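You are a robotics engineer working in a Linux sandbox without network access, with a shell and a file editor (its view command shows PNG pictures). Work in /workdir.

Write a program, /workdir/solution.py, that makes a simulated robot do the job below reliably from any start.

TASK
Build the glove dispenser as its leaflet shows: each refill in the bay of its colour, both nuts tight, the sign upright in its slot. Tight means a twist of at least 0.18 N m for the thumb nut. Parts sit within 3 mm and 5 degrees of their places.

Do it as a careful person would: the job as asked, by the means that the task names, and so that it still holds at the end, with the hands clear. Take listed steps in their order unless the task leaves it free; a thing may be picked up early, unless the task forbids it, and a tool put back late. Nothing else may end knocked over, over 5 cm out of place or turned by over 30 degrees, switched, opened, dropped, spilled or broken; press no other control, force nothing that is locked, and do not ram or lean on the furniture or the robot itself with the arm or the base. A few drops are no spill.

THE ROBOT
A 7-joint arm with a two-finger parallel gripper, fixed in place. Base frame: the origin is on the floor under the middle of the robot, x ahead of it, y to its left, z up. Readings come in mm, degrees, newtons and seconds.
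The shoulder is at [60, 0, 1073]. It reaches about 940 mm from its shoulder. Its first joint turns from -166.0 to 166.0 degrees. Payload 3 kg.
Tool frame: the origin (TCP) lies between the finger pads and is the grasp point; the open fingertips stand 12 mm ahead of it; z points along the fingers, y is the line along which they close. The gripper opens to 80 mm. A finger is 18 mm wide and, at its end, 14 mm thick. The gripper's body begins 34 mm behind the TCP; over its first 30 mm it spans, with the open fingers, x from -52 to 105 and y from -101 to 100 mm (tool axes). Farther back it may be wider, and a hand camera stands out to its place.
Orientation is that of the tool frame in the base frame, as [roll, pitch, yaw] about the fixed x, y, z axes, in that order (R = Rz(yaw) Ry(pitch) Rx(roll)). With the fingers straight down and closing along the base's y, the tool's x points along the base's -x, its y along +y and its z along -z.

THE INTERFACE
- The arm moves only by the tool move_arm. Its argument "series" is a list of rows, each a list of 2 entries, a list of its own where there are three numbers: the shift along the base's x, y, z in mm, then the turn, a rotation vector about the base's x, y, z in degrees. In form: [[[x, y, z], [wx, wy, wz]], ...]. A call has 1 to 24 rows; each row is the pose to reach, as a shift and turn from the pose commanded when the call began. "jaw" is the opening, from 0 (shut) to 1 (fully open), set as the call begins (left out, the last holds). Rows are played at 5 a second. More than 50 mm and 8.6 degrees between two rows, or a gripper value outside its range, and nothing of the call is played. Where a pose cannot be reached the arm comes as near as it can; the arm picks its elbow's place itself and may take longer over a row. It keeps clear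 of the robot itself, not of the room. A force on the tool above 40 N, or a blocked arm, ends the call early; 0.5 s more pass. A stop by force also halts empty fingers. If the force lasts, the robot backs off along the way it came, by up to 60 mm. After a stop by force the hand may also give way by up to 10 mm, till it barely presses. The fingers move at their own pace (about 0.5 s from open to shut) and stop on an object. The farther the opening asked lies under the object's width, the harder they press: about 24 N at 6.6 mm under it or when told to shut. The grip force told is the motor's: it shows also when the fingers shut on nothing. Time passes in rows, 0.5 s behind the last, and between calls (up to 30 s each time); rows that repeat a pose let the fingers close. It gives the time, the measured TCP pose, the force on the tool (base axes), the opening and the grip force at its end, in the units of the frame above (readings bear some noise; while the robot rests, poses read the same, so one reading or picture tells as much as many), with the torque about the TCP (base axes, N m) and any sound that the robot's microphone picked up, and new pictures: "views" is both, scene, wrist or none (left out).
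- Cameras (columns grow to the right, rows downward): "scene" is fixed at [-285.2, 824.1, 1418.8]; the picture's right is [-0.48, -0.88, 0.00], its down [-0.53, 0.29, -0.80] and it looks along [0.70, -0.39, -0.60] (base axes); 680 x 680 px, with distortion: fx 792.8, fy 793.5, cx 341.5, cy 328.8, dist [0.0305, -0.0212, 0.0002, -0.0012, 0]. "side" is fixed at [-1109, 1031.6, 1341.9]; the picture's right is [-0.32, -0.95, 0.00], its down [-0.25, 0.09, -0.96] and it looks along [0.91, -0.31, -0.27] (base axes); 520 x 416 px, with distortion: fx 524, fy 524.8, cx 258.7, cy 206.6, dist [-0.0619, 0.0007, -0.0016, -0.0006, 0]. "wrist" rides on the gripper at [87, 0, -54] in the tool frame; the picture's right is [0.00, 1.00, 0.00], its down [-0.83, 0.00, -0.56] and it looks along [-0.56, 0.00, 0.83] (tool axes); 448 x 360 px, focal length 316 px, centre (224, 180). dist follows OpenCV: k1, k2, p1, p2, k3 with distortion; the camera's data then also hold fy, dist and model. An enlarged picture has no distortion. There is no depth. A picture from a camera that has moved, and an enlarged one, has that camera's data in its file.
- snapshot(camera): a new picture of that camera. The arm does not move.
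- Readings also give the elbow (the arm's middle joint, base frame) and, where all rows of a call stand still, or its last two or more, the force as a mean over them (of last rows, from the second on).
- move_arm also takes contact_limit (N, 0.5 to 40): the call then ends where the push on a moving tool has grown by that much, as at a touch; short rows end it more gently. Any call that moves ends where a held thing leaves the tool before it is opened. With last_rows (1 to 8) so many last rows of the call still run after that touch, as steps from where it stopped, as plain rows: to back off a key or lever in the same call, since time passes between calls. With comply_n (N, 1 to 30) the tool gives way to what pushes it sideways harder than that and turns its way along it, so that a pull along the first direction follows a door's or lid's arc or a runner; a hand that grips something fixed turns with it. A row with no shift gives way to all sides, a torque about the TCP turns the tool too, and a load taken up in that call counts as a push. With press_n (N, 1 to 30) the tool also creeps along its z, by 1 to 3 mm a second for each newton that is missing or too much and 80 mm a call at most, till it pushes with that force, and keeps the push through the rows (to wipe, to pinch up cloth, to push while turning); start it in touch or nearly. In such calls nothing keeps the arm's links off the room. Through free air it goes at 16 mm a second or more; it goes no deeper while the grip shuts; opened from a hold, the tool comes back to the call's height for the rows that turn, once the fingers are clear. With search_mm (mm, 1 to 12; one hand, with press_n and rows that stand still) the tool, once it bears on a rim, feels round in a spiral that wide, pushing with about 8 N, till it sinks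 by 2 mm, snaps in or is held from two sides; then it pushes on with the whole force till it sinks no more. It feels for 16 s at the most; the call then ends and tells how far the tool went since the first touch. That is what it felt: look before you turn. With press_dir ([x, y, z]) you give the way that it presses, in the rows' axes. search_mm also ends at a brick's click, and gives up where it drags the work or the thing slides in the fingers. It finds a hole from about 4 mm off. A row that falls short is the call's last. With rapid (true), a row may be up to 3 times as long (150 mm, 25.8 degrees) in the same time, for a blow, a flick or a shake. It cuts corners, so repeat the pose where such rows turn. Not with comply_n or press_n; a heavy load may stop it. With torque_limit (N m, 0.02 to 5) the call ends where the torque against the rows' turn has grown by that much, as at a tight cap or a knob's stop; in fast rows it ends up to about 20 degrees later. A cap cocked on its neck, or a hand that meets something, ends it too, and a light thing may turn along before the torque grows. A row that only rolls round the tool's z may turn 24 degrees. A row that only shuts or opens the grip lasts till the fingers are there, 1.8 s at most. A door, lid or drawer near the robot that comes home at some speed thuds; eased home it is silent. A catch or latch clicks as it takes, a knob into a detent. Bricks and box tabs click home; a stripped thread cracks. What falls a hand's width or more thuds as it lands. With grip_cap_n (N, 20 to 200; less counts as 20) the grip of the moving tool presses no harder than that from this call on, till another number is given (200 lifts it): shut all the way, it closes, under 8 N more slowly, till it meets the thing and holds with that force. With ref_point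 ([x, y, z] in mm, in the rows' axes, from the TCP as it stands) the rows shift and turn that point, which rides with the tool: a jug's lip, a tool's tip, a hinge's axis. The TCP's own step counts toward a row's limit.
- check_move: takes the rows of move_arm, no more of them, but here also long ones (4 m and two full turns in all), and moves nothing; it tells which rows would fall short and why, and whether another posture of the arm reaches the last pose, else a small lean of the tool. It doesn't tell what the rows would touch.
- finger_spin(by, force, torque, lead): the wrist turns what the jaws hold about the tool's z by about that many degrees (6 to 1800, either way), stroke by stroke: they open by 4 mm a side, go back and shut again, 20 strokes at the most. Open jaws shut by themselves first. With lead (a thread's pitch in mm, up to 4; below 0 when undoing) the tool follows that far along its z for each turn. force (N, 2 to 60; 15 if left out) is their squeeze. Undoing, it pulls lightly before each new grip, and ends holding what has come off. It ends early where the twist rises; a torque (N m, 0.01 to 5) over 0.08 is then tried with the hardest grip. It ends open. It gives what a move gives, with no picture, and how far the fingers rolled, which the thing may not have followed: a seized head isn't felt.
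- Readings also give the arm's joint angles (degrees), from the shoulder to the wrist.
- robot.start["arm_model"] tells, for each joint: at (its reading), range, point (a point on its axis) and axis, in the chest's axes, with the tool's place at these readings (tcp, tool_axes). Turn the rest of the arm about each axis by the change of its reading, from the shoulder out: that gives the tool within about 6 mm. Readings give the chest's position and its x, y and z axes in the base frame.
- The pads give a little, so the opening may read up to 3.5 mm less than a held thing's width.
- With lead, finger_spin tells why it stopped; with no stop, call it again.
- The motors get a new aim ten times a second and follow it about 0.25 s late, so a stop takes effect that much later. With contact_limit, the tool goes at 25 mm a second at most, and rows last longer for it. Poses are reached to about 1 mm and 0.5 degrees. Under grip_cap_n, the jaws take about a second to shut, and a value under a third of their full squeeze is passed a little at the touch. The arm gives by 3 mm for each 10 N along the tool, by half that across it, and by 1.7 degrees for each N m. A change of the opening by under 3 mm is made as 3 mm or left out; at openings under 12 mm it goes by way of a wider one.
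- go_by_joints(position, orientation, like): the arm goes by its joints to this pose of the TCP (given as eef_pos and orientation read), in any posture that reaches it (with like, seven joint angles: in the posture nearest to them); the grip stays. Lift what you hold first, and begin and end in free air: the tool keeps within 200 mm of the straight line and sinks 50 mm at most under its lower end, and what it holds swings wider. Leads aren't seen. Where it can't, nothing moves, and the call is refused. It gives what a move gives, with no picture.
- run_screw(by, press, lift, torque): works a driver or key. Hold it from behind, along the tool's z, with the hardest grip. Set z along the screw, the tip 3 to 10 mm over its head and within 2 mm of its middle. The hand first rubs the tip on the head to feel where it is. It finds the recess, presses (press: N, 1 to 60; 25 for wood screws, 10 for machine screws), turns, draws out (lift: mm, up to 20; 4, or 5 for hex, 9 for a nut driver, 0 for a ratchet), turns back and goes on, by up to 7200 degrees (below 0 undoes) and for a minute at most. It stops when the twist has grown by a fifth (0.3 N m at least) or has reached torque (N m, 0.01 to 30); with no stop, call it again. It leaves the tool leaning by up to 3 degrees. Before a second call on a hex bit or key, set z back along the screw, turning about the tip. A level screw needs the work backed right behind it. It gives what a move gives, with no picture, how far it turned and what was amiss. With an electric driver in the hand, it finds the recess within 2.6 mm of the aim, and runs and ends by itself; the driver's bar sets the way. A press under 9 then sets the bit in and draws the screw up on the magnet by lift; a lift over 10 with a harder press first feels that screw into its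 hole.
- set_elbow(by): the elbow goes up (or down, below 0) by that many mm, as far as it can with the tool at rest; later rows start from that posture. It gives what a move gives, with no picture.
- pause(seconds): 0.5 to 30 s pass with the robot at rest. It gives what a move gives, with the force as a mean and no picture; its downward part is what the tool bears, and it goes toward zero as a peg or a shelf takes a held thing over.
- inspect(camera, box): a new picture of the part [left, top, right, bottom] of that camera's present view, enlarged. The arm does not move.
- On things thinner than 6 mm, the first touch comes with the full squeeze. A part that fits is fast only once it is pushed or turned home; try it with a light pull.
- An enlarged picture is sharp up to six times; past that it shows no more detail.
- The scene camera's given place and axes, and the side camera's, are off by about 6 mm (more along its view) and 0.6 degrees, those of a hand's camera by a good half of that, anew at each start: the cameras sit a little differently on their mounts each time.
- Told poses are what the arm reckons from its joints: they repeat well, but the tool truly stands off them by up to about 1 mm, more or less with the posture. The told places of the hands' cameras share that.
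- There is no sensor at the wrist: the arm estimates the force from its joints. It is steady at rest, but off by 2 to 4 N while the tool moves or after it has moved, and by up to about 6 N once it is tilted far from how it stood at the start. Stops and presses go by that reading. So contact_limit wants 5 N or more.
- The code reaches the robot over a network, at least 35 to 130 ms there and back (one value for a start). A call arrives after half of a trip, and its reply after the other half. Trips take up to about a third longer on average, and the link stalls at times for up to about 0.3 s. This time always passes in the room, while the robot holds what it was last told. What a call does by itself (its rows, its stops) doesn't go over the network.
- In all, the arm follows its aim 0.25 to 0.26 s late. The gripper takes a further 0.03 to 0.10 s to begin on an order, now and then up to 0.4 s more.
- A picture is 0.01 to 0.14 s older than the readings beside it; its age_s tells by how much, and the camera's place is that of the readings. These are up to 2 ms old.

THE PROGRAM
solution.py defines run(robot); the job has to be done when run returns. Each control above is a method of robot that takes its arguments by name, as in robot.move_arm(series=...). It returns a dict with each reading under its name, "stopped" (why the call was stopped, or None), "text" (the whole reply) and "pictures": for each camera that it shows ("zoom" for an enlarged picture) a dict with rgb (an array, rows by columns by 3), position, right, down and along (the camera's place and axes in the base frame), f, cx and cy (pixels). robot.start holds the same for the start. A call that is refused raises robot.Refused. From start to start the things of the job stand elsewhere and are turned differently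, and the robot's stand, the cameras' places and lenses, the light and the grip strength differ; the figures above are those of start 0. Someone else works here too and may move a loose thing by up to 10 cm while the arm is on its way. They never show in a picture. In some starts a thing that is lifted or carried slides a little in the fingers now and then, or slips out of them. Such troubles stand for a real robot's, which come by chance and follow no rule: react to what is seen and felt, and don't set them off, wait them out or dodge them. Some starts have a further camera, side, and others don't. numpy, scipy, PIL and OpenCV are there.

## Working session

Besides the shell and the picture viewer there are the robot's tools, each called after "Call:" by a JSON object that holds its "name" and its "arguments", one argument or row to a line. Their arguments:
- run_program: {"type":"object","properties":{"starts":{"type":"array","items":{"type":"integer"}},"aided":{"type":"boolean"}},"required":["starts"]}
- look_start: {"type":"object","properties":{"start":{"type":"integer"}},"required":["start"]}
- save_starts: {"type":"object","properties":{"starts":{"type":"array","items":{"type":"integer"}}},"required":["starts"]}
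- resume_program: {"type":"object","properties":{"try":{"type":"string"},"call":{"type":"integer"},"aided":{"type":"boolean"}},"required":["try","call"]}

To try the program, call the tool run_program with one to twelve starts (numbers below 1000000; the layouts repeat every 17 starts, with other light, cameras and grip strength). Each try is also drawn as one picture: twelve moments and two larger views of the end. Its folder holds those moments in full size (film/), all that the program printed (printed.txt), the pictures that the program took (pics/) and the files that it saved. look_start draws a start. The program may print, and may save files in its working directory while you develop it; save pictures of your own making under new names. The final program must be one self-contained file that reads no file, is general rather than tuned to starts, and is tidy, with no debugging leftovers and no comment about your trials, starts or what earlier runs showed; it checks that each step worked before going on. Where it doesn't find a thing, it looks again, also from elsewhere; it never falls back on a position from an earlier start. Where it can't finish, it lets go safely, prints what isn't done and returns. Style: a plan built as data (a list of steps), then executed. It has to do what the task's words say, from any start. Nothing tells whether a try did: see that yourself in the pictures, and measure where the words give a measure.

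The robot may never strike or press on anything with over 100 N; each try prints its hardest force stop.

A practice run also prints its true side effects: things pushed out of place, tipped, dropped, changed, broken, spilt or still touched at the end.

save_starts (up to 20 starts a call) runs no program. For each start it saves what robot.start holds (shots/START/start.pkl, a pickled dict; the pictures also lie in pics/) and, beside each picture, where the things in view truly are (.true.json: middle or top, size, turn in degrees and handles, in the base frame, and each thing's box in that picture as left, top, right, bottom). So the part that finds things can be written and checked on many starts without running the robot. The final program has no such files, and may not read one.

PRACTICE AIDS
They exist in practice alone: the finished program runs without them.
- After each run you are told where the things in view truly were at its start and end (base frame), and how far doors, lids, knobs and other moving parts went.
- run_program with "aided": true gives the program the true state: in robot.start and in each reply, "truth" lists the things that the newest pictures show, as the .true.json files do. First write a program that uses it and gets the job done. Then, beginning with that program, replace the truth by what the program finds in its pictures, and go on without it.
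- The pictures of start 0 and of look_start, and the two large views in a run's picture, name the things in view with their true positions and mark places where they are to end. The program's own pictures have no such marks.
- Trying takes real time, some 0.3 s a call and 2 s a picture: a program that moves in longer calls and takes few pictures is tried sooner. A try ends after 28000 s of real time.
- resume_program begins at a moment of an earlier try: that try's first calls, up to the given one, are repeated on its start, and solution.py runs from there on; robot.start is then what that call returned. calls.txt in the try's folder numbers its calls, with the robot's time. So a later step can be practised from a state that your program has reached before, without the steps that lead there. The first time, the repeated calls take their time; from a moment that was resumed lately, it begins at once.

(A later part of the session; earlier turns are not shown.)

```bash
cd /workdir && cat dev/src/g_build.py
```

```text
# ---------------------------------------------------------------- handling the parts

TOUCH = 10      # the push, in N, that ends a part's way down
TWIST = 0.35    # the twist, in N m, that the nuts are given
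IN_PAD_PLANE = np.array([1, 0, 1, 0, 1, 0])
PITCHES = (0, 7, 14, 20, 26, -8, -16)
CARRY = 153     # how far over the plate a part's foot is carried
HOVER = 12      # how far over its entry a part is lined up
UNFIT = 10      # the cost of a pose that the hand cannot take


@dataclass
class Grasp:
    tool: np.ndarray = None     # the tool's pose that takes the part
    grip: np.ndarray = None     # the part's pose in the tool's frame
    gap: float = None           # the opening on the way in
    seat: np.ndarray = None     # the part's place on the base, either way round
    cost: float = UNFIT


class Builder:
    """Takes parts, brings them to their seats and checks the outcome."""

    def __init__(self, robot):
        self.arm = Arm(robot)
        self.bench = Bench(self.arm, robot.start)
        self.seat = None        # the place on the base of the part in hand
        self.blocked = []       # the tool's poses that it could not come down to

    # taking

    def risk(self, tool, gap, obstacles):
        """Zero where the hand has room and reach to spare, UNFIT or more where it does not fit."""
        room = clearance(placed(body_boxes(), tool), obstacles)
        finger_room = clearance(placed(finger_boxes(gap), tool), obstacles)
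        return (self.arm.strain(tool) + 4 * max(0, 1 - room / 14) ** 2 + max(0, 1 - finger_room / 5)
                + UNFIT * (room < 2 or finger_room < 0.5))

    def seat_risk(self, kind, seat, grip, obstacles):
        viewing = self.viewing_pose(kind, seat, grip, kind.entry + HOVER)
        return (self.risk(self.bench.base @ seat @ inverse(grip), kind.width + 6, obstacles)
                + min(3, self.arm.strain(viewing) / 2))

    def setbacks(self, tool):
        """How often the fingers have met something on their way to about this pose."""
        return sum(apart(tool, other)[0] < 10 and abs(tool[:3, 1] @ other[:3, 1]) > 0.8 for other in self.blocked)

    def plan_grasp(self, part, seat):
        """The grasp that suits both the part's present place and its seat.

        The bar may be taken from one side with wide open fingers, but not so that one ends up behind the tray's rim.
        """
        kind, obstacles = part.kind, self.bench.boxes(without=part)
        inward = unit(difference(part.pose, self.bench.sign.home)[:3])
        spins = [turn(Z, angle) for angle in range(0, 360, 10 if kind.round else 180)]
        sides = (0, 6, -6, 12, -12, 18, -18) if kind is BAR else (0,)
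        holds = [(0.4 * rank + abs(pitch) / 14,
                  hand_pose((0, offset, kind.shape.half[2] - kind.depth + abs(pitch) / 6), 90, pitch))
                 for rank, offset in enumerate(kind.offsets) for pitch in ((0,) if kind.round else PITCHES)]
        ways = sorted(((3 / extra + abs(side) / 8, side, kind.width + extra + 2 * abs(side))
                       for side in sides for extra in (8, 12, 18)), key=first)
        best = Grasp()
        for awkward, hold in sorted(holds, key=first):
            cost, place = min(((awkward + self.seat_risk(kind, seat @ spin, inverse(hold), obstacles), seat @ spin)
                               for spin in spins), key=first)
            for (more, side, gap), spin in itertools.product(ways, spins):
                lying = level(part.pose) @ spin
                if cost + more < best.cost and side * np.sign(lying[:3, 0] @ inward) >= -6:
                    tool = lying @ shift(side) @ hold
                    total = cost + more + self.risk(tool, gap, obstacles) + 1.5 * self.setbacks(tool)
                    if total < best.cost:
                        best = Grasp(tool, inverse(hold), gap, place, total)
        return best

    def surround(self, part, seat):
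        """Set the open fingers round a part, with looks at it on the way. Gives the grasp."""
        arm, bench, kind = self.arm, self.bench, part.kind
        above = None
        for _ in range(4):
            grasp = self.plan_grasp(part, seat)
            if grasp.tool is None:
                raise Trouble(f"no room to take the {kind.name}")
            if above is not None and np.all(np.array(apart(raised(grasp.tool, 60), above)) < (15, 11)):
                break
            above = raised(grasp.tool, 60)
            bench.travel(above)
            bench.see_loose(part)
        clear = kind.depth + FINGER_TIP + 8
        arm.move(raised(grasp.tool, clear), step=20, jaw=grasp.gap / OPENING)
        hold = inverse(level(part.pose)) @ grasp.tool
        bench.see_loose(part)
        grasp.tool = level(part.pose) @ hold
        self.come_down(grasp.tool, clear, kind)
        return grasp

    def come_down(self, tool, distance, kind):
        """Lower the open fingers round a part, from a distance over the tool's pose."""
        start = backed_off(tool, distance)
        up = difference(tool, start)[:3] / distance
        self.arm.settle(start, start[:3, 3])
        if self.arm.slide(difference(self.arm.pose, tool)[:3] @ up, 5, up, contact_limit=7):
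            self.blocked.append(tool)
            raise Trouble(f"the fingers met something on their way round the {kind.name}")

    def take(self, part, grasp):
        """Shut the fingers that stand round a part, and lift it."""
        arm = self.arm
        arm.set_jaws(0)
        if not self.holds(part.kind, grasp.grip):
            self.blocked.append(grasp.tool)
            raise Trouble(f"the fingers missed the {part.kind.name}")
        part.grip = from_twist(to_twist(inverse(arm.pose) @ grasp.tool) * IN_PAD_PLANE) @ grasp.grip
        part.last, self.seat = arm.pose @ part.grip, grasp.seat
        if stop := arm.slide(25, 6):
            raise Trouble(stop)

    def holds(self, kind, grip):
        width = kind.across(grip)
        return max(width - 4, width / 2) < self.arm.gap < width + 1.5

    # standing a fallen part up

    def turning_costs(self, part, poses, holds):
        """What each hold costs with the part at each of the poses. The wrist had better not lean over the far side."""
        bench, kind, costs = self.bench, part.kind, []
        for pose in poses:
            own, outward = [(pose, kind.shape.half)], carry(turn(Z, self.arm.azimuth(pose[:3, 3])), X)
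            floor = shift(*pose[:2, 3], min(lowest(own), bench.table + TRAY_FLOOR) - 10), np.array([400, 400, 10])
            obstacles = bench.boxes(without=part) + own + [floor]
            for awkward, hold in itertools.chain(*holds):
                tool = pose @ hold
                risk = self.risk(tool, kind.opening(inverse(hold)), obstacles) if tool[2, 2] < -0.4 else UNFIT
                lean = 3 * (1 + tool[2, 2]) ** 2 + 8 * min(0, tool[:3, 2] @ outward) ** 2
                costs.append(risk + awkward + lean + 3 * self.setbacks(tool) if risk < UNFIT else np.inf)
        return np.reshape(costs, (len(poses), len(holds), len(holds[0])))

    def plan_turn(self, part):
        """A grasp of a fallen part and where to set it down: upright, or else on end or on its side for a next turn."""
        bench, kind, half = self.bench, part.kind, part.kind.shape.half
        homes = [level(other.home) @ turn(Z, angle) for other in bench.parts for angle in (0, 180)
                 if abs(other.kind.shape.half[1] - half[1]) < 5]
        holds = [[(abs(along) / 150 + (8 - depth) / 16,
                   turn(Y, roll) @ hand_pose((0, along, half[0 if roll % 180 else 2] - depth), heading, pitch))
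                  for along in min(half[1] - 9, 50) * np.array([0, 0.5, -0.5, 1, -1]) for depth in (8, 1, -3)]
                 for roll in (0, 90, 180, 270) for heading in (90, -90) for pitch in range(-60, 61, 15)]
        stages = [kind.flips] + [[turn(axis, 90), turn(axis, -90)] for axis in (X, Y) if half[0] < half[2]]
        rests, onward = [], np.zeros((0, len(holds), len(holds[0])))
        for ways in stages:
            poses = [kind.resting(home @ way, bench.table + TRAY_FLOOR) for home in homes for way in ways]
            poses = [pose for pose in poses if clearance([(pose, half)], bench.boxes(without=part)) > 6]
            costs = self.turning_costs(part, poses, holds)
            if ways is not stages[0]:
                costs += (costs + onward.min(0, initial=np.inf)).min((1, 2), keepdims=True) + UNFIT
            rests, onward = rests + poses, np.concatenate([onward, costs])
        totals = self.turning_costs(part, [part.pose], holds) + onward
        for cost, goal, way in sorted((costs.min(), *index) for index in np.ndindex(totals.shape[:2])
                                      for costs in [totals[index]] if costs.min() < np.inf)[:60]:
            hold, rest = holds[way][totals[goal, way].argmin()][1], rests[goal]
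            tools = [part.pose @ hold, rest @ hold]
            over = [at_height(tool, bench.table + 260) for tool in tools]
            if self.arm.reaches([over[0], tools[0], *over, tools[1]]):
                return Grasp(tools[0], inverse(hold), kind.opening(inverse(hold)), cost=cost), rest
        raise Trouble(f"no way to stand the {kind.name} up")

    def stand_up(self, part):
        """Take a fallen part, turn it and set it down at a cleared place."""
        grasp, rest = self.plan_turn(part)
        self.bench.travel(backed_off(grasp.tool, 55))
        self.bench.see_loose(part)
        grasp.tool = part.pose @ inverse(grasp.grip)
        self.arm.move(backed_off(grasp.tool, 45), step=20, jaw=grasp.gap / OPENING)
        self.come_down(grasp.tool, 45, part.kind)
        self.take(part, grasp)
        self.set_down(rest)
        self.get_clear()
        part.forget()

    def tidy(self):
        """Find the loose parts, and stand up those that have fallen over."""
        for _ in range(5):
            self.bench.survey()
            fallen = [part for part in self.bench.parts if part.fallen]
            if not fallen:
                return
            self.stand_up(max(fallen, key=lambda part: part.pose[2, 3]))
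        raise Trouble("the parts do not stay upright")

    # bringing to the seat

    def see_load(self, pictures):
        """Bring the held part's pose in the fingers up to date. The sign shows edge-on, which hides how low it hangs."""
        bench, part, tool = self.bench, self.bench.held, self.arm.pose
        sinks = (0,) if part.kind is SIGN else (0, 6, -6)
        slack = (2, 1.5, 2, 0.5, 1.5, 0.01) if part.kind.round else (4, 1.5, max(sinks) / 2 + 0.05, 0.35, 4, 0.25)
        slips = sorted(itertools.product((0, 7, -7), sinks, (0, 6, -6, 12, -12)), key=np.linalg.norm)
        guesses = [tool @ shift(x, 0, z) @ turn(Y, pitch) @ part.grip for x, z, pitch in slips]
        fit = best_fit(pictures, part.kind.shape, guesses, slack, boxes_of(bench.base_shape, bench.base), 0.8,
                       (*RADII, 0.4), tool[:3, :3])
        if fit.support < 0.55 or not self.holds(part.kind, part.grip):
            raise BadGrip(f"the {part.kind.name} does not sit in the fingers as it should")
        part.grip, part.pose = inverse(tool) @ fit.pose, fit.pose

    def over_seat(self, height):
        """The tool's pose that holds the part at a height over its seat."""
        return self.bench.base @ raised(self.seat, height) @ inverse(self.bench.held.grip)

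    def off_seat(self):
        """The held part's shift and turn from its seat, in the seat's axes."""
        return to_twist(inverse(self.bench.base @ self.seat) @ self.arm.pose @ self.bench.held.grip)

    def entry_point(self, kind, seat, grip):
        """Where the part's end on the camera's side first meets the base."""
        return carry(self.bench.base @ raised(seat, kind.entry), kind.corner(grip))

    def viewing_pose(self, kind, seat, grip, height):
        """Over the seat, but held back or aside so that the camera sees the entry past the part."""
        base, entry = self.bench.base, self.entry_point(kind, seat, grip)
        tool = base @ raised(seat, height) @ inverse(grip)
        if kind is BAR:
            return tool @ shift(y=26 * np.sign((base[:3, 3] - entry) @ tool[:3, 1]))
        camera = tool @ self.bench.lens
        sight, forward = camera[:3, :3] @ [0, -0.46, 1], unit(tool[:3, 0] * [1, 1, 0])
        back = (camera[:3, 3] + sight * (entry[2] - camera[2, 3]) / sight[2] - entry) @ forward
        return shift(*(-np.clip(back, 0, 60 if kind.round else 25) * forward)) @ tool

    def sight(self, height, go):
        """Go to a height over the seat and look at the held part and the base. Gives the close-up of the entry."""
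        arm, bench, part = self.arm, self.bench, self.bench.held
        kind, over = part.kind, self.over_seat(height)
        aside = difference(over, self.viewing_pose(kind, self.seat, part.grip, height))[:3]
        options = [shift(*(aside * share)) @ over for share in (1, 0.8, 0.6, 0.4, 0.2)]
        go(next((pose for pose in options if arm.strain(pose) < UNFIT), over))
        whole, entry, corner = bench.snap(), self.entry_point(kind, self.seat, part.grip), kind.corner(part.grip)
        if kind.round or kind is BAR:
            close, own = bench.zoom(whole, [entry], 45), bench.zoom(whole, [carry(part.pose, corner - kind.foot)], 70)
        else:
            close = own = bench.zoom(whole, [entry, carry(part.pose, corner)], 50)
        self.see_load([whole, own])
        bench.refit_base([whole, close])
        if self.risk(self.over_seat(4), kind.width, bench.boxes(without=part)) >= UNFIT:
            raise BadGrip(f"the hand cannot bring the {kind.name} home with this grip")
        return close

    def gauge(self):
        """Feel how low the sign hangs, by a light touch on the wall of its slot."""
        arm, sign = self.arm, self.bench.held
        self.hover(self.over_seat(SLOT_TOP + 9) @ shift(y=4), SIGN.foot)
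        if not arm.slide(-17, 1, contact_limit=6):
            raise Trouble("the sign misses the wall of its slot")
        sign.grip = shift(z=self.off_seat()[2] - SLOT_TOP + 1) @ sign.grip
        arm.slide(HOVER, 3)

    def line_up(self):
        """Bring the held part near its entry, by looks from two heights."""
        kind = self.bench.held.kind
        self.sight(CARRY - carry(self.seat, kind.foot)[2], self.bench.travel)
        if kind is SIGN:
            self.gauge()
        self.bench.refine_base(self.sight(kind.entry + HOVER, self.arm.move))

    def hover(self, goal, point):
        """Come down to a pose just over the entry, with the given point of the held part true to its place."""
        arm = self.arm
        arm.move(raised(goal, 5), step=15, swing=3)
        arm.slide(goal[2, 3] - arm.pose[2, 3], 4)
        arm.settle(goal, carry(goal @ self.bench.held.grip, point))

    def lower(self, push):
        """Lower the held part until it bears, slowly near its seat."""
        for end, step in ((6, 4), (-3, 1.5)):
            height = self.off_seat()[2]
            if height > end + 2 and self.arm.slide(end - height, step, contact_limit=push):
                return

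    def set_in(self):
        """Lower the held part squarely."""
        kind = self.bench.held.kind
        self.hover(self.over_seat(kind.entry + 4), kind.foot)
        if not self.arm.slide(-9, 2, contact_limit=TOUCH):
            self.lower(TOUCH)

    def tip_in(self):
        """Wiggle one corner of the held part between the walls, push it to their end, and bring the other end down."""
        part = self.bench.held
        corner, entry = part.kind.corner(part.grip), part.kind.entry
        end = np.sign(corner[1])

        def tipped(across, along, height, tilt=3.0):
            pose = shift(across, end * along, height) @ shift(*corner) @ turn(X, -end * tilt) @ shift(*-corner)
            return self.bench.base @ self.seat @ pose @ inverse(part.grip)

        start = tipped(0, -2.5, entry + 2)
        wiggle = [tipped(2 * np.sin(k * np.pi / 4), -2.5, entry + 2 - k / 4) for k in range(1, 25)]
        finish = [tipped(0, along, entry - 4) for along in (-1.5, -0.5, 0.5, 1.5, 2, 2)]
        finish += [tipped(0, 2, height) for height in np.linspace(entry - 5, 3, 6)]
        finish += [tipped(0, 2 * share, 3, 3 * share) for share in (0.8, 0.6, 0.4, 0.2, 0)]
        self.hover(start, corner)
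        for origin, poses in ((start, wiggle), (wiggle[-1], finish)):
            if self.arm.play([difference(origin, pose) for pose in poses], contact_limit=1.2 * TOUCH):
                return
        self.lower(TOUCH)

    def feel_round(self):
        self.arm.play([np.zeros(6)] * 5, press_n=10, search_mm=3, press_dir=[0, 0, -1])

    def straighten(self, height):
        """Set the held part true about the point where it has entered: a cheek's stud, or the middle of its foot."""
        arm, part = self.arm, self.bench.held
        pivot = part.kind.foot + Z * min(part.kind.entry - height, 2 * part.kind.shape.half[2]) / 2
        pivot = carry(part.grip, pivot + Y * STUD_Y * self.seat[1, 1] * (part.kind is CHEEK))
        goal = self.over_seat(height + 2)
        goal = shift(*(carry(arm.pose, pivot) - carry(goal, pivot))[:2]) @ goal
        arm.move(goal, step=3, swing=1)
        arm.settle(goal, carry(goal, pivot))

    def insert(self):
        """Bring the held part into its seat. Where it catches on a stud, feel round; where it jams, set it true."""
        arm, bench, part = self.arm, self.bench, self.bench.held
        kind, jam = part.kind, np.inf
        if kind is SIGN or part.caught and not kind.drilled:
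            self.tip_in()
        else:
            self.set_in()
        for _ in range(6):
            whole = bench.snap()
            self.see_load([whole, bench.zoom(whole, [arm.pose[:3, 3]], 70)] if kind.round else [whole])
            off = self.off_seat()
            aside, height, tilt = np.linalg.norm(off[:2]), off[2], abs(off[3]) * (not kind.round)
            highest = height + kind.mark * np.radians(tilt)
            if height > -3.5 and highest < (4.5 if kind.drilled else kind.entry - 5) and aside < 7:
                return
            entered = highest < kind.entry - 3
            if not kind.drilled or highest < 4.5 or tilt > 8 or not entered and (aside > 2.5 or tilt > 2):
                break
            if entered and height < jam - 2:
                jam = height
                self.straighten(height)
                self.lower(1.5 * TOUCH)
            else:
                self.feel_round()
        part.caught = True
        raise Trouble(f"the {kind.name} does not go into its place")

    def open_round(self, kind, width):
        """Open in two steps, so that the fingers neither swing out against a neighbour nor flick the sign over."""
        arm = self.arm
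        if kind is SIGN:
            arm.set_jaws(width + 3.5)
            arm.note(arm.ask("pause", seconds=1.5))
        else:
            arm.set_jaws(arm.gap - 1)
        arm.set_jaws(width + kind.leeway)

    def let_go(self):
        arm, part = self.arm, self.bench.held
        if arm.force[2] > 5:
            arm.slide(0.3 * (arm.force[2] - 3), 1)
        width = part.kind.across(part.grip)
        part.pose, part.grip = arm.pose @ part.grip, None
        self.open_round(part.kind, width)

    def set_down(self, pose):
        """Set the held part down at a pose away from its seat."""
        arm, part = self.arm, self.bench.held
        tool = pose @ inverse(part.grip)
        self.bench.travel(raised(tool, 25))
        arm.settle(raised(tool, 25), carry(pose, part.kind.foot) + Z * 25)
        arm.slide(-35, 2, contact_limit=TOUCH)
        if part.kind is SIGN and arm.pose[2, 3] > tool[2, 3] + 5:
            self.feel_round()
        self.let_go()

    def fell_home(self, part, seat):
        """Whether a part that was lost over its seat sits in it."""
        aside = np.linalg.norm(difference(part.last, self.bench.base @ seat)[:2])
        with contextlib.suppress(BaseMoved):
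            return aside < 30 and self.bench.check_seat(part, seat)
        return False

    def fit(self, place):
        """Bring a part to the named place, and make sure that it sits there."""
        bench = self.bench
        kind, seat = places(bench.colours)[place]
        if not bench.held:
            loose = [part for part in bench.parts if part.kind is kind and part.seat is None]
            if any(part.pose is None and self.fell_home(part, seat) for part in loose):
                return
            self.tidy()
            part = min(loose, key=lambda part: self.plan_grasp(part, seat).cost)
            self.take(part, self.surround(part, seat))
        part = bench.held
        self.line_up()
        self.insert()
        self.let_go()
        if kind is NUT:
            bench.book(part, self.seat)
            return
        part.forget()
        self.arm.slide(40, 8)
        if not bench.check_seat(part, self.seat):
            raise Trouble(f"the {kind.name} does not sit in its place")

    def steady(self, place):
        """The slot lets the sign lean. If it does, stand it upright between the nearly shut fingers."""
        arm, bench = self.arm, self.bench
        sign, seat = bench.sign, places(bench.colours)[place][1]
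        for _ in range(3):
            if not bench.check_seat(sign, seat, (50, -50, 0)):
                raise Trouble("the sign does not sit in its place")
            if apart(sign.seat, seat)[1] < 1.7:
                return
            sign.pose = bench.base @ seat
            tool = self.plan_grasp(sign, seat).tool
            if tool is None:
                raise Trouble("no room to reach the sign")
            bench.travel(raised(tool, 40))
            self.come_down(tool, 40, SIGN)
            self.open_round(SIGN, SIGN.width)
            arm.slide(40, 8)
        raise Trouble("the sign does not stay upright")

    # the nuts

    def follow_nut(self, nut, home):
        """Keep the open fingers level with a nut on its stud. Gives the nut's height over its home."""
        arm, bench = self.arm, self.bench
        bench.see_loose(nut)
        point = carry(nut.pose, -NUT.foot - Z * NUT.depth)
        if np.linalg.norm((point - arm.pose[:3, 3])[:2]) < 3.5:
            point[:2] = arm.pose[:2, 3]
        tool = hand_pose(point, heading_of(arm.pose))
        arm.move(tool, step=5)
        arm.settle(tool, point)
        height = (inverse(bench.base @ home) @ nut.pose)[2, 3]
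        nut.seat = raised(home, height)
        return height

    def stands_fast(self):
        """Turn a nut on with the hardest grip. Once it stands fast, its facets ripple through the pads."""
        arm = self.arm
        arm.set_jaws(0)
        gaps = []
        for angle in (55, 7, 7, 7, 7, 7, 7, 7):
            arm.move(arm.pose @ turn(Z, angle))
            gaps.append(arm.gap)
        arm.set_jaws(NUT.width + NUT.leeway)
        return np.diff(gaps).max() > 0.15 and np.diff(gaps).min() < -0.15

    def tighten(self, place):
        """Spin the nut at the named place down its stud until it takes the full twist."""
        arm, bench = self.arm, self.bench
        home = raised(places(bench.colours)[place][1], -THREAD)
        nut = next(part for part in bench.parts if part.seat is not None and apart(part.seat, home)[0] < 12)
        if apart(arm.pose, nut.pose)[0] > 20:
            self.surround(nut, nut.seat)
        for _ in range(8):
            arm.set_jaws(NUT.width + NUT.leeway)
            arm.unwind(60, 220)
            height = self.follow_nut(nut, home)
            if height < 2:
                if self.stands_fast():
                    break
                arm.unwind(60, 220)
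            start = arm.pose[2, 3]
            turns = float(np.clip(height + 0.8, 0.5, 5))
            arm.note(arm.ask("finger_spin", by=round(360 * turns), force=60, torque=TWIST, lead=1.0))
            nut.pose = raised(nut.pose, arm.pose[2, 3] - start)
        else:
            raise Trouble("the thumb nut does not come tight")
        arm.slide(40, 8)
        if not bench.check_seat(nut, home):
            raise Trouble("the thumb nut does not sit in its place")

    # the other steps

    def find(self, thing):
        {"base": self.bench.find_base, "parts": self.bench.survey}[thing]()

    def calibrate(self, _):
        self.bench.calibrate()

    def check(self, _):
        self.bench.check_all()

    def withdraw(self, _):
        self.bench.travel(self.bench.park)

    def get_clear(self):
        """Take stock of what the fingers hold, and rise over everything."""
        arm, bench, part = self.arm, self.bench, self.bench.held
        arm.rest()
        if part and not self.holds(part.kind, part.grip):
            part.pose, part.grip = arm.pose @ part.grip, None
        if not bench.held and arm.reply["finger_force"] > 5:
            arm.set_jaws(arm.gap + 12)
        arm.slide(max(5, bench.safe_height(arm.pose) - arm.pose[2, 3]), 8)

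    def put_back(self):
        """Set the held part down where it was taken from."""
        self.set_down(self.bench.held.last)
        self.get_clear()

    def recover(self, trouble):
        """Make ready for another attempt at a step."""
        arm, bench = self.arm, self.bench
        self.get_clear()
        if bench.held and (isinstance(trouble, BadGrip) or self.seat is None):
            self.put_back()
        if not bench.held:
            arm.unwind(10, 10)
            for part in bench.parts:
                if part.seat is None:
                    part.forget()
        if bench.base is not None and isinstance(trouble, BaseMoved):
            bench.follow_base()

    def give_up(self):
        """Put down what is held and get the hand out of the way."""
        for _ in range(ATTEMPTS):
            with contextlib.suppress(Trouble):
                self.get_clear()
                if self.bench.held:
                    self.put_back()
                return
```

```bash
cd /workdir && cat dev/src/h_plan.py dev/dbg.py dev/inj.py dev/ed.py; cat solution.py | tail -70
```

```text
# ---------------------------------------------------------------- the plan

ATTEMPTS = 8


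@dataclass(frozen=True)
class Step:
    action: str     # a method of Builder
    thing: str

    def __str__(self):
        return f"{self.action} the {self.thing}"


PLAN = [
    Step("find", "base"),
    Step("calibrate", "hand camera"),
    Step("find", "parts"),
    Step("fit", "left cheek"),
    Step("fit", "right cheek"),
    Step("fit", "blue refill"),
    Step("fit", "green refill"),
    Step("fit", "orange refill"),
    Step("fit", "keeper bar"),
    Step("fit", "left thumb nut"),
    Step("tighten", "left thumb nut"),
    Step("fit", "right thumb nut"),
    Step("tighten", "right thumb nut"),
    Step("fit", "sign"),
    Step("steady", "sign"),
    Step("check", "dispenser"),
    Step("withdraw", "hand"),
]


def carry_out(builder, step):
    """Attempt a step until it works. Gives the last trouble if it never does, or else None."""
    trouble = None
    for _ in range(ATTEMPTS):
        try:
            if trouble:
                builder.recover(trouble)
            getattr(builder, step.action)(step.thing)
            return None
        except Trouble as new:
            trouble = new
    return trouble


def run(robot):
    builder = Builder(robot)
    for number, step in enumerate(PLAN):
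        if trouble := carry_out(builder, step):
            builder.give_up()
            print(f"Could not {step}: {trouble}.")
            print("Not done:", "; ".join(map(str, PLAN[number:])))
            return
    print("The dispenser is built.")
import sys, pickle, traceback, time as _time
np.set_printoptions(precision=2, suppress=True, linewidth=220)
LOG = []; STATES = {}; CUR = {}
class Spy:
    def __init__(self, robot):
        self._r = robot; self.start = robot.start; self.Refused = robot.Refused; self.n = 0; self.truth = {}; CUR["spy"] = self
    def __getattr__(self, name):
        def call(**kw):
            r = getattr(self._r, name)(**kw); self.n += 1
            if name == "check_move": print(f"  #{self.n} CHECK {len(kw['series'])}", r["text"].split("truth")[0][:130].replace("\n", " "))
            if r.get("truth"): CUR["truth"] = r["truth"]
            for t in r.get("truth") or []:
                if not all(k in t for k in ("centre", "yaw", "tilt")): continue
                old = self.truth.setdefault(t["name"], [])
                if not any(np.linalg.norm(np.subtract(t["centre"], o["centre"])) < 1.9 and abs(wrap(t["yaw"] - o["yaw"])) < 1.9 and abs(t["tilt"] - o["tilt"]) < 1.9 for o in old):
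                    old.append(t); print("   TRUE", t["name"], t["centre"], t["yaw"], t["tilt"])
            if "eef_pos" in r and name not in ("snapshot", "inspect"):
                o = {k: (round(float(v), 2) if isinstance(v, float) else v) for k, v in kw.items() if k != "series"}
                s = kw.get("series")
                print(f"  #{self.n} t{r['time_s']:.0f} {name[:6]} {len(s) if s else ''} {s[-1] if s else ''} {o or ''} -> {r['eef_pos']} F{r['contact_force']} g{r['finger_gap']}/{r['finger_force']} q{[round(q) for q in r['joint angles']]} {r['stopped'] or ''}")
                if r["stopped"] or name not in ("move_arm", "pause") or "sound" in r["text"] or "hear" in r["text"]: print("     TEXT", " | ".join(l for l in r["text"].splitlines() if not l.startswith(("time_s", "eef_pos", "orient", "contact_f", "finger_g", "finger_f", "joint", "elbow", "chest", "truth"))))
            return r
        return call
_fit_shape = fit_shape
def overlay(pic, shape, pose, boxes):
    k = 1.4
    im = cv2.resize((255 * (np.clip(pic.image[..., ::-1], 0, 255) / 255.) ** .7).astype(np.uint8), None, fx=k, fy=k, interpolation=cv2.INTER_CUBIC)
    m = Matches(pic, shape, pose, boxes, 0.6)
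    if m.count:
        for u, ok in zip(pic.project(carry(pose, m.local))[0], m.near * m.firmness):
            cv2.circle(im, tuple((((u + .5) * k - .5) * 8).astype(int).tolist()), 7, (0, 255, 0) if ok > .5 else (0, 0, 255), -1, cv2.LINE_AA, 3)
    return im
def fit_shape(pictures, shape, guess, slack, boxes=(), *a, **kw):
    f = _fit_shape(pictures, shape, guess, slack, boxes, *a, **kw); CUR["fits"] = CUR.get("fits", 0) + 1
    who = sys._getframe(1).f_code.co_name
    if who in ("refine_base",): show(f, who, 1, pictures, shape, guess, boxes)
    return f
def show(f, who, tries, pictures, shape, guess, boxes):
    n = len(LOG); LOG.append(0)
    print(f" FIT{n} {who} x{tries} sup {f.support:.2f} col {f.colour:.2f} seen {f.seen:.2f} moved {to_twist(inverse(guess) @ f.pose)} at {f.pose[:3, 3]} yaw {bearing(f.pose[:3, 0]):.2f} pics {[getattr(p, 'n', None) for p in pictures]}")
    if who != "spot_fallen" or f.support > 0.55: cv2.imwrite(f"fit{n:03d}.jpg", np.hstack([overlay(p, shape, f.pose, boxes) for p in pictures]))
    be = CUR["builder"].bench
    STATES[n] = dict(who=who, pics=[(getattr(p, "n", None), p.camera, p.fingers) for p in pictures], tool=be.arm.pose, gap=be.arm.gap, mount=be.mount, base=be.base, colours=be.colours, seat=CUR["builder"].seat,
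                     parts=[(p.kind.name, p.pose, p.last, p.grip, p.seat) for p in be.parts], homes=[p.home for p in be.parts], guess=guess, result=f.pose, truth=CUR.get('truth'))
_best_fit = best_fit
def best_fit(pictures, shape, guesses, slack, boxes, *a, **kw):
    CUR["fits"] = 0
    f = _best_fit(pictures, shape, guesses, slack, boxes, *a, **kw)
    who = sys._getframe(1).f_code.co_name
    show(f, "spot_fallen" if who == "<listcomp>" else who, CUR["fits"] - 1, pictures, shape, guesses[0], boxes)
    return f
_picture = Bench.picture
def _numbered(self, data):
    p = _picture(self, data); p.n = CUR["spy"].n; return p
Bench.picture = _numbered
_init = Builder.__init__
def _binit(self, robot):
    _init(self, robot); CUR["builder"] = self
Builder.__init__ = _binit
def _trace(cls, name):
    fn = getattr(cls, name)
    def w(self, *a, **k):
        if name not in ("plan_grasp", "off_seat", "spot_base", "seen_in_seat"): print(f"> {name}", *[x if isinstance(x, str) else x.name if isinstance(x, Kind) else x.kind.name for x in a if isinstance(x, (Kind, Part, str))])
        try:
            r = fn(self, *a, **k)
        except Trouble as e:
            if not hasattr(e, "told"): print(f"! {name}: {type(e).__name__} {e}"); e.told = 1
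            raise
        if name == "plan_grasp": print(f" GRASP {a[0].kind.name} cost {r.cost:.2f}", "" if r.tool is None else f"gap {r.gap} grip {to_twist(inverse(r.grip))[:3]} pitch {np.degrees(np.arccos(min(1,-r.tool[2,2]))):.0f} posture {np.array(self.arm.posture(r.tool))} {np.array(self.arm.posture(self.bench.base @ r.seat @ inverse(r.grip)))}")
        if name == "spot_fallen": print(" FALLEN", None if a[0].pose is None else (a[0].pose[:3, 3], a[0].pose[2, :3]))
        if name == "plan_turn": print(f" TURN cost {r[0].cost:.2f} gap {r[0].gap} at {inverse(r[0].grip)[:3, 3]} tool z {r[0].tool[:3, 2]} x {r[0].tool[:3, 0]} then z {(r[1] @ inverse(r[0].grip))[:3, 2]} rest {r[1][:3, 3]} up {r[1][2, :3]}")
        if name == "off_seat": print(" OFF", r)
        if name == "spot_base": print(" SPOT", r and (round(r.support, 2), round(r.seen, 2), r.pose[:3, 3], round(bearing(r.pose[:3, 0]), 2)))
        if name == "seen_in_seat": print(" SEAT", a[0].kind.name, r)
        if name in ("follow_nut", "stands_fast"): print(" HEIGHT", name, r)
        if name == "confirm": print(" CONFIRM", None if a[0].pose is None else a[0].pose[:3, 3])
        if name == "calibrate" and cls is Bench: print(" MOUNT", to_twist(self.mount), "BASE", self.base[:3, 3], bearing(self.base[:3, 0]))
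        if name == "survey": print(" PARTS", [(p.kind.name, None if p.pose is None else np.round(p.pose[:3, 3], 1).tolist()) for p in self.parts if p.seat is None])
        return r
    setattr(cls, name, w)
for _n in "spot_fallen find_base follow_base calibrate confirm spot_base seen_in_seat check_seat check_all survey".split(): _trace(Bench, _n)
for _n in "plan_turn stand_up set_down plan_grasp surround take line_up tip_in feel_round straighten insert off_seat let_go put_back steady gauge fit follow_nut stands_fast tighten withdraw recover give_up".split(): _trace(Builder, _n)
_run = run
def run(robot):
    print("wall", _time.strftime("%H:%M:%S"))
    try:
        _run(Spy(robot))
    except Exception:
        print(traceback.format_exc()[-700:])
    pickle.dump(STATES, open("states.pkl", "wb"))
    print("cpu", _time.process_time(), "wall", _time.strftime("%H:%M:%S")); print(("\u200b" * 1) + " " * 2600)
_line_up = Builder.line_up
def line_up(self):
    if "rng" not in CUR:
        rng = CUR["rng"] = np.random.default_rng(int(abs(np.sum(CUR["spy"].start["pictures"]["wrist"]["rgb"]))))
        CUR["drops"] = {rng.choice([0, 1]), rng.choice([2, 3, 4]), rng.choice([5, 5, 6, 7])}
    rng, arm, bench = CUR["rng"], self.arm, self.bench
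    n = sum(p.seat is not None for p in bench.parts)
    if n in CUR["drops"]:
        CUR["drops"].discard(n)
        goal = self.over_seat(CARRY - carry(self.seat, bench.held.kind.foot)[2])
        poses = arm.path(at_height(arm.pose, goal[2, 3]), goal, 5, 2)
        share = rng.uniform(0.0, 1.0); pose = poses[int(share * len(poses))]
        a = rng.uniform(0, 2 * np.pi); tilt = rng.uniform(3, 22)
        pose = pose @ turn([np.cos(a), 0.4 * np.sin(a), 0], tilt)
        print("> INJECT", bench.held.kind.name, round(share, 2), round(tilt))
        bench.travel(pose); arm.set_jaws(80); arm.set_jaws(0)
        raise Trouble("injected drop")
    return _line_up(self)
Builder.line_up = line_up
D,K,B,G,H,V,S,A=[f'/workdir/dev/src/{n}.py' for n in ('d_arm','e_kit','f_bench','g_build','h_plan','c_vision','b_shapes','a_geometry')]
def sub(path, old, new):
    s=open(path).read()
    assert s.count(old)==1, (path, old, s.count(old))
    open(path,'w').write(s.replace(old,new))
def between(path, a, b, new):
    s=open(path).read(); i=s.index(a); j=s.index(b,i) if b else len(s)
    open(path,'w').write(s[:i]+new+s[j:])
import numpy as np
def run(robot):
    def show(tag,r):
        t={x['name']:x for x in r.get('truth') or [] if 'centre' in x}
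        nut=[x for x in r.get('truth') or [] if x['name']=='thumb nut' and x['centre'][2]>800]
        b=t.get('dispenser base')
        print(tag,'t%.0f'%r['time_s'],r['eef_pos'],r['contact_force'],r['wrist_torque'][2],r['finger_gap'],[round(q) for q in r['joint angles']],b and (b['centre'][:2],b['yaw']),[(n['centre'][2],n['yaw']) for n in nut],r['stopped'] or '')
    def roll(a,dz,jaw,step,**k):
        n=int(np.ceil(abs(a)/step))
        rows=[[[0,0,0],[0,0,0]]]*2+[[[0,0,round(dz*i/n,2)],[0,0,round(-a*i/n,1)]] for i in list(range(1,n+1))+[n]]
        return robot.move_arm(series=rows,jaw=jaw,**k)
    r=roll(-170,0,.47,12); show('unw',r)
    for i in range(19):
        r=roll(140,-140/360,0,12,torque_limit=0.3); show('on ',r)
        back=-110-r['joint angles'][6]
        r=roll(back,0,.47,15); show('off',r)
```

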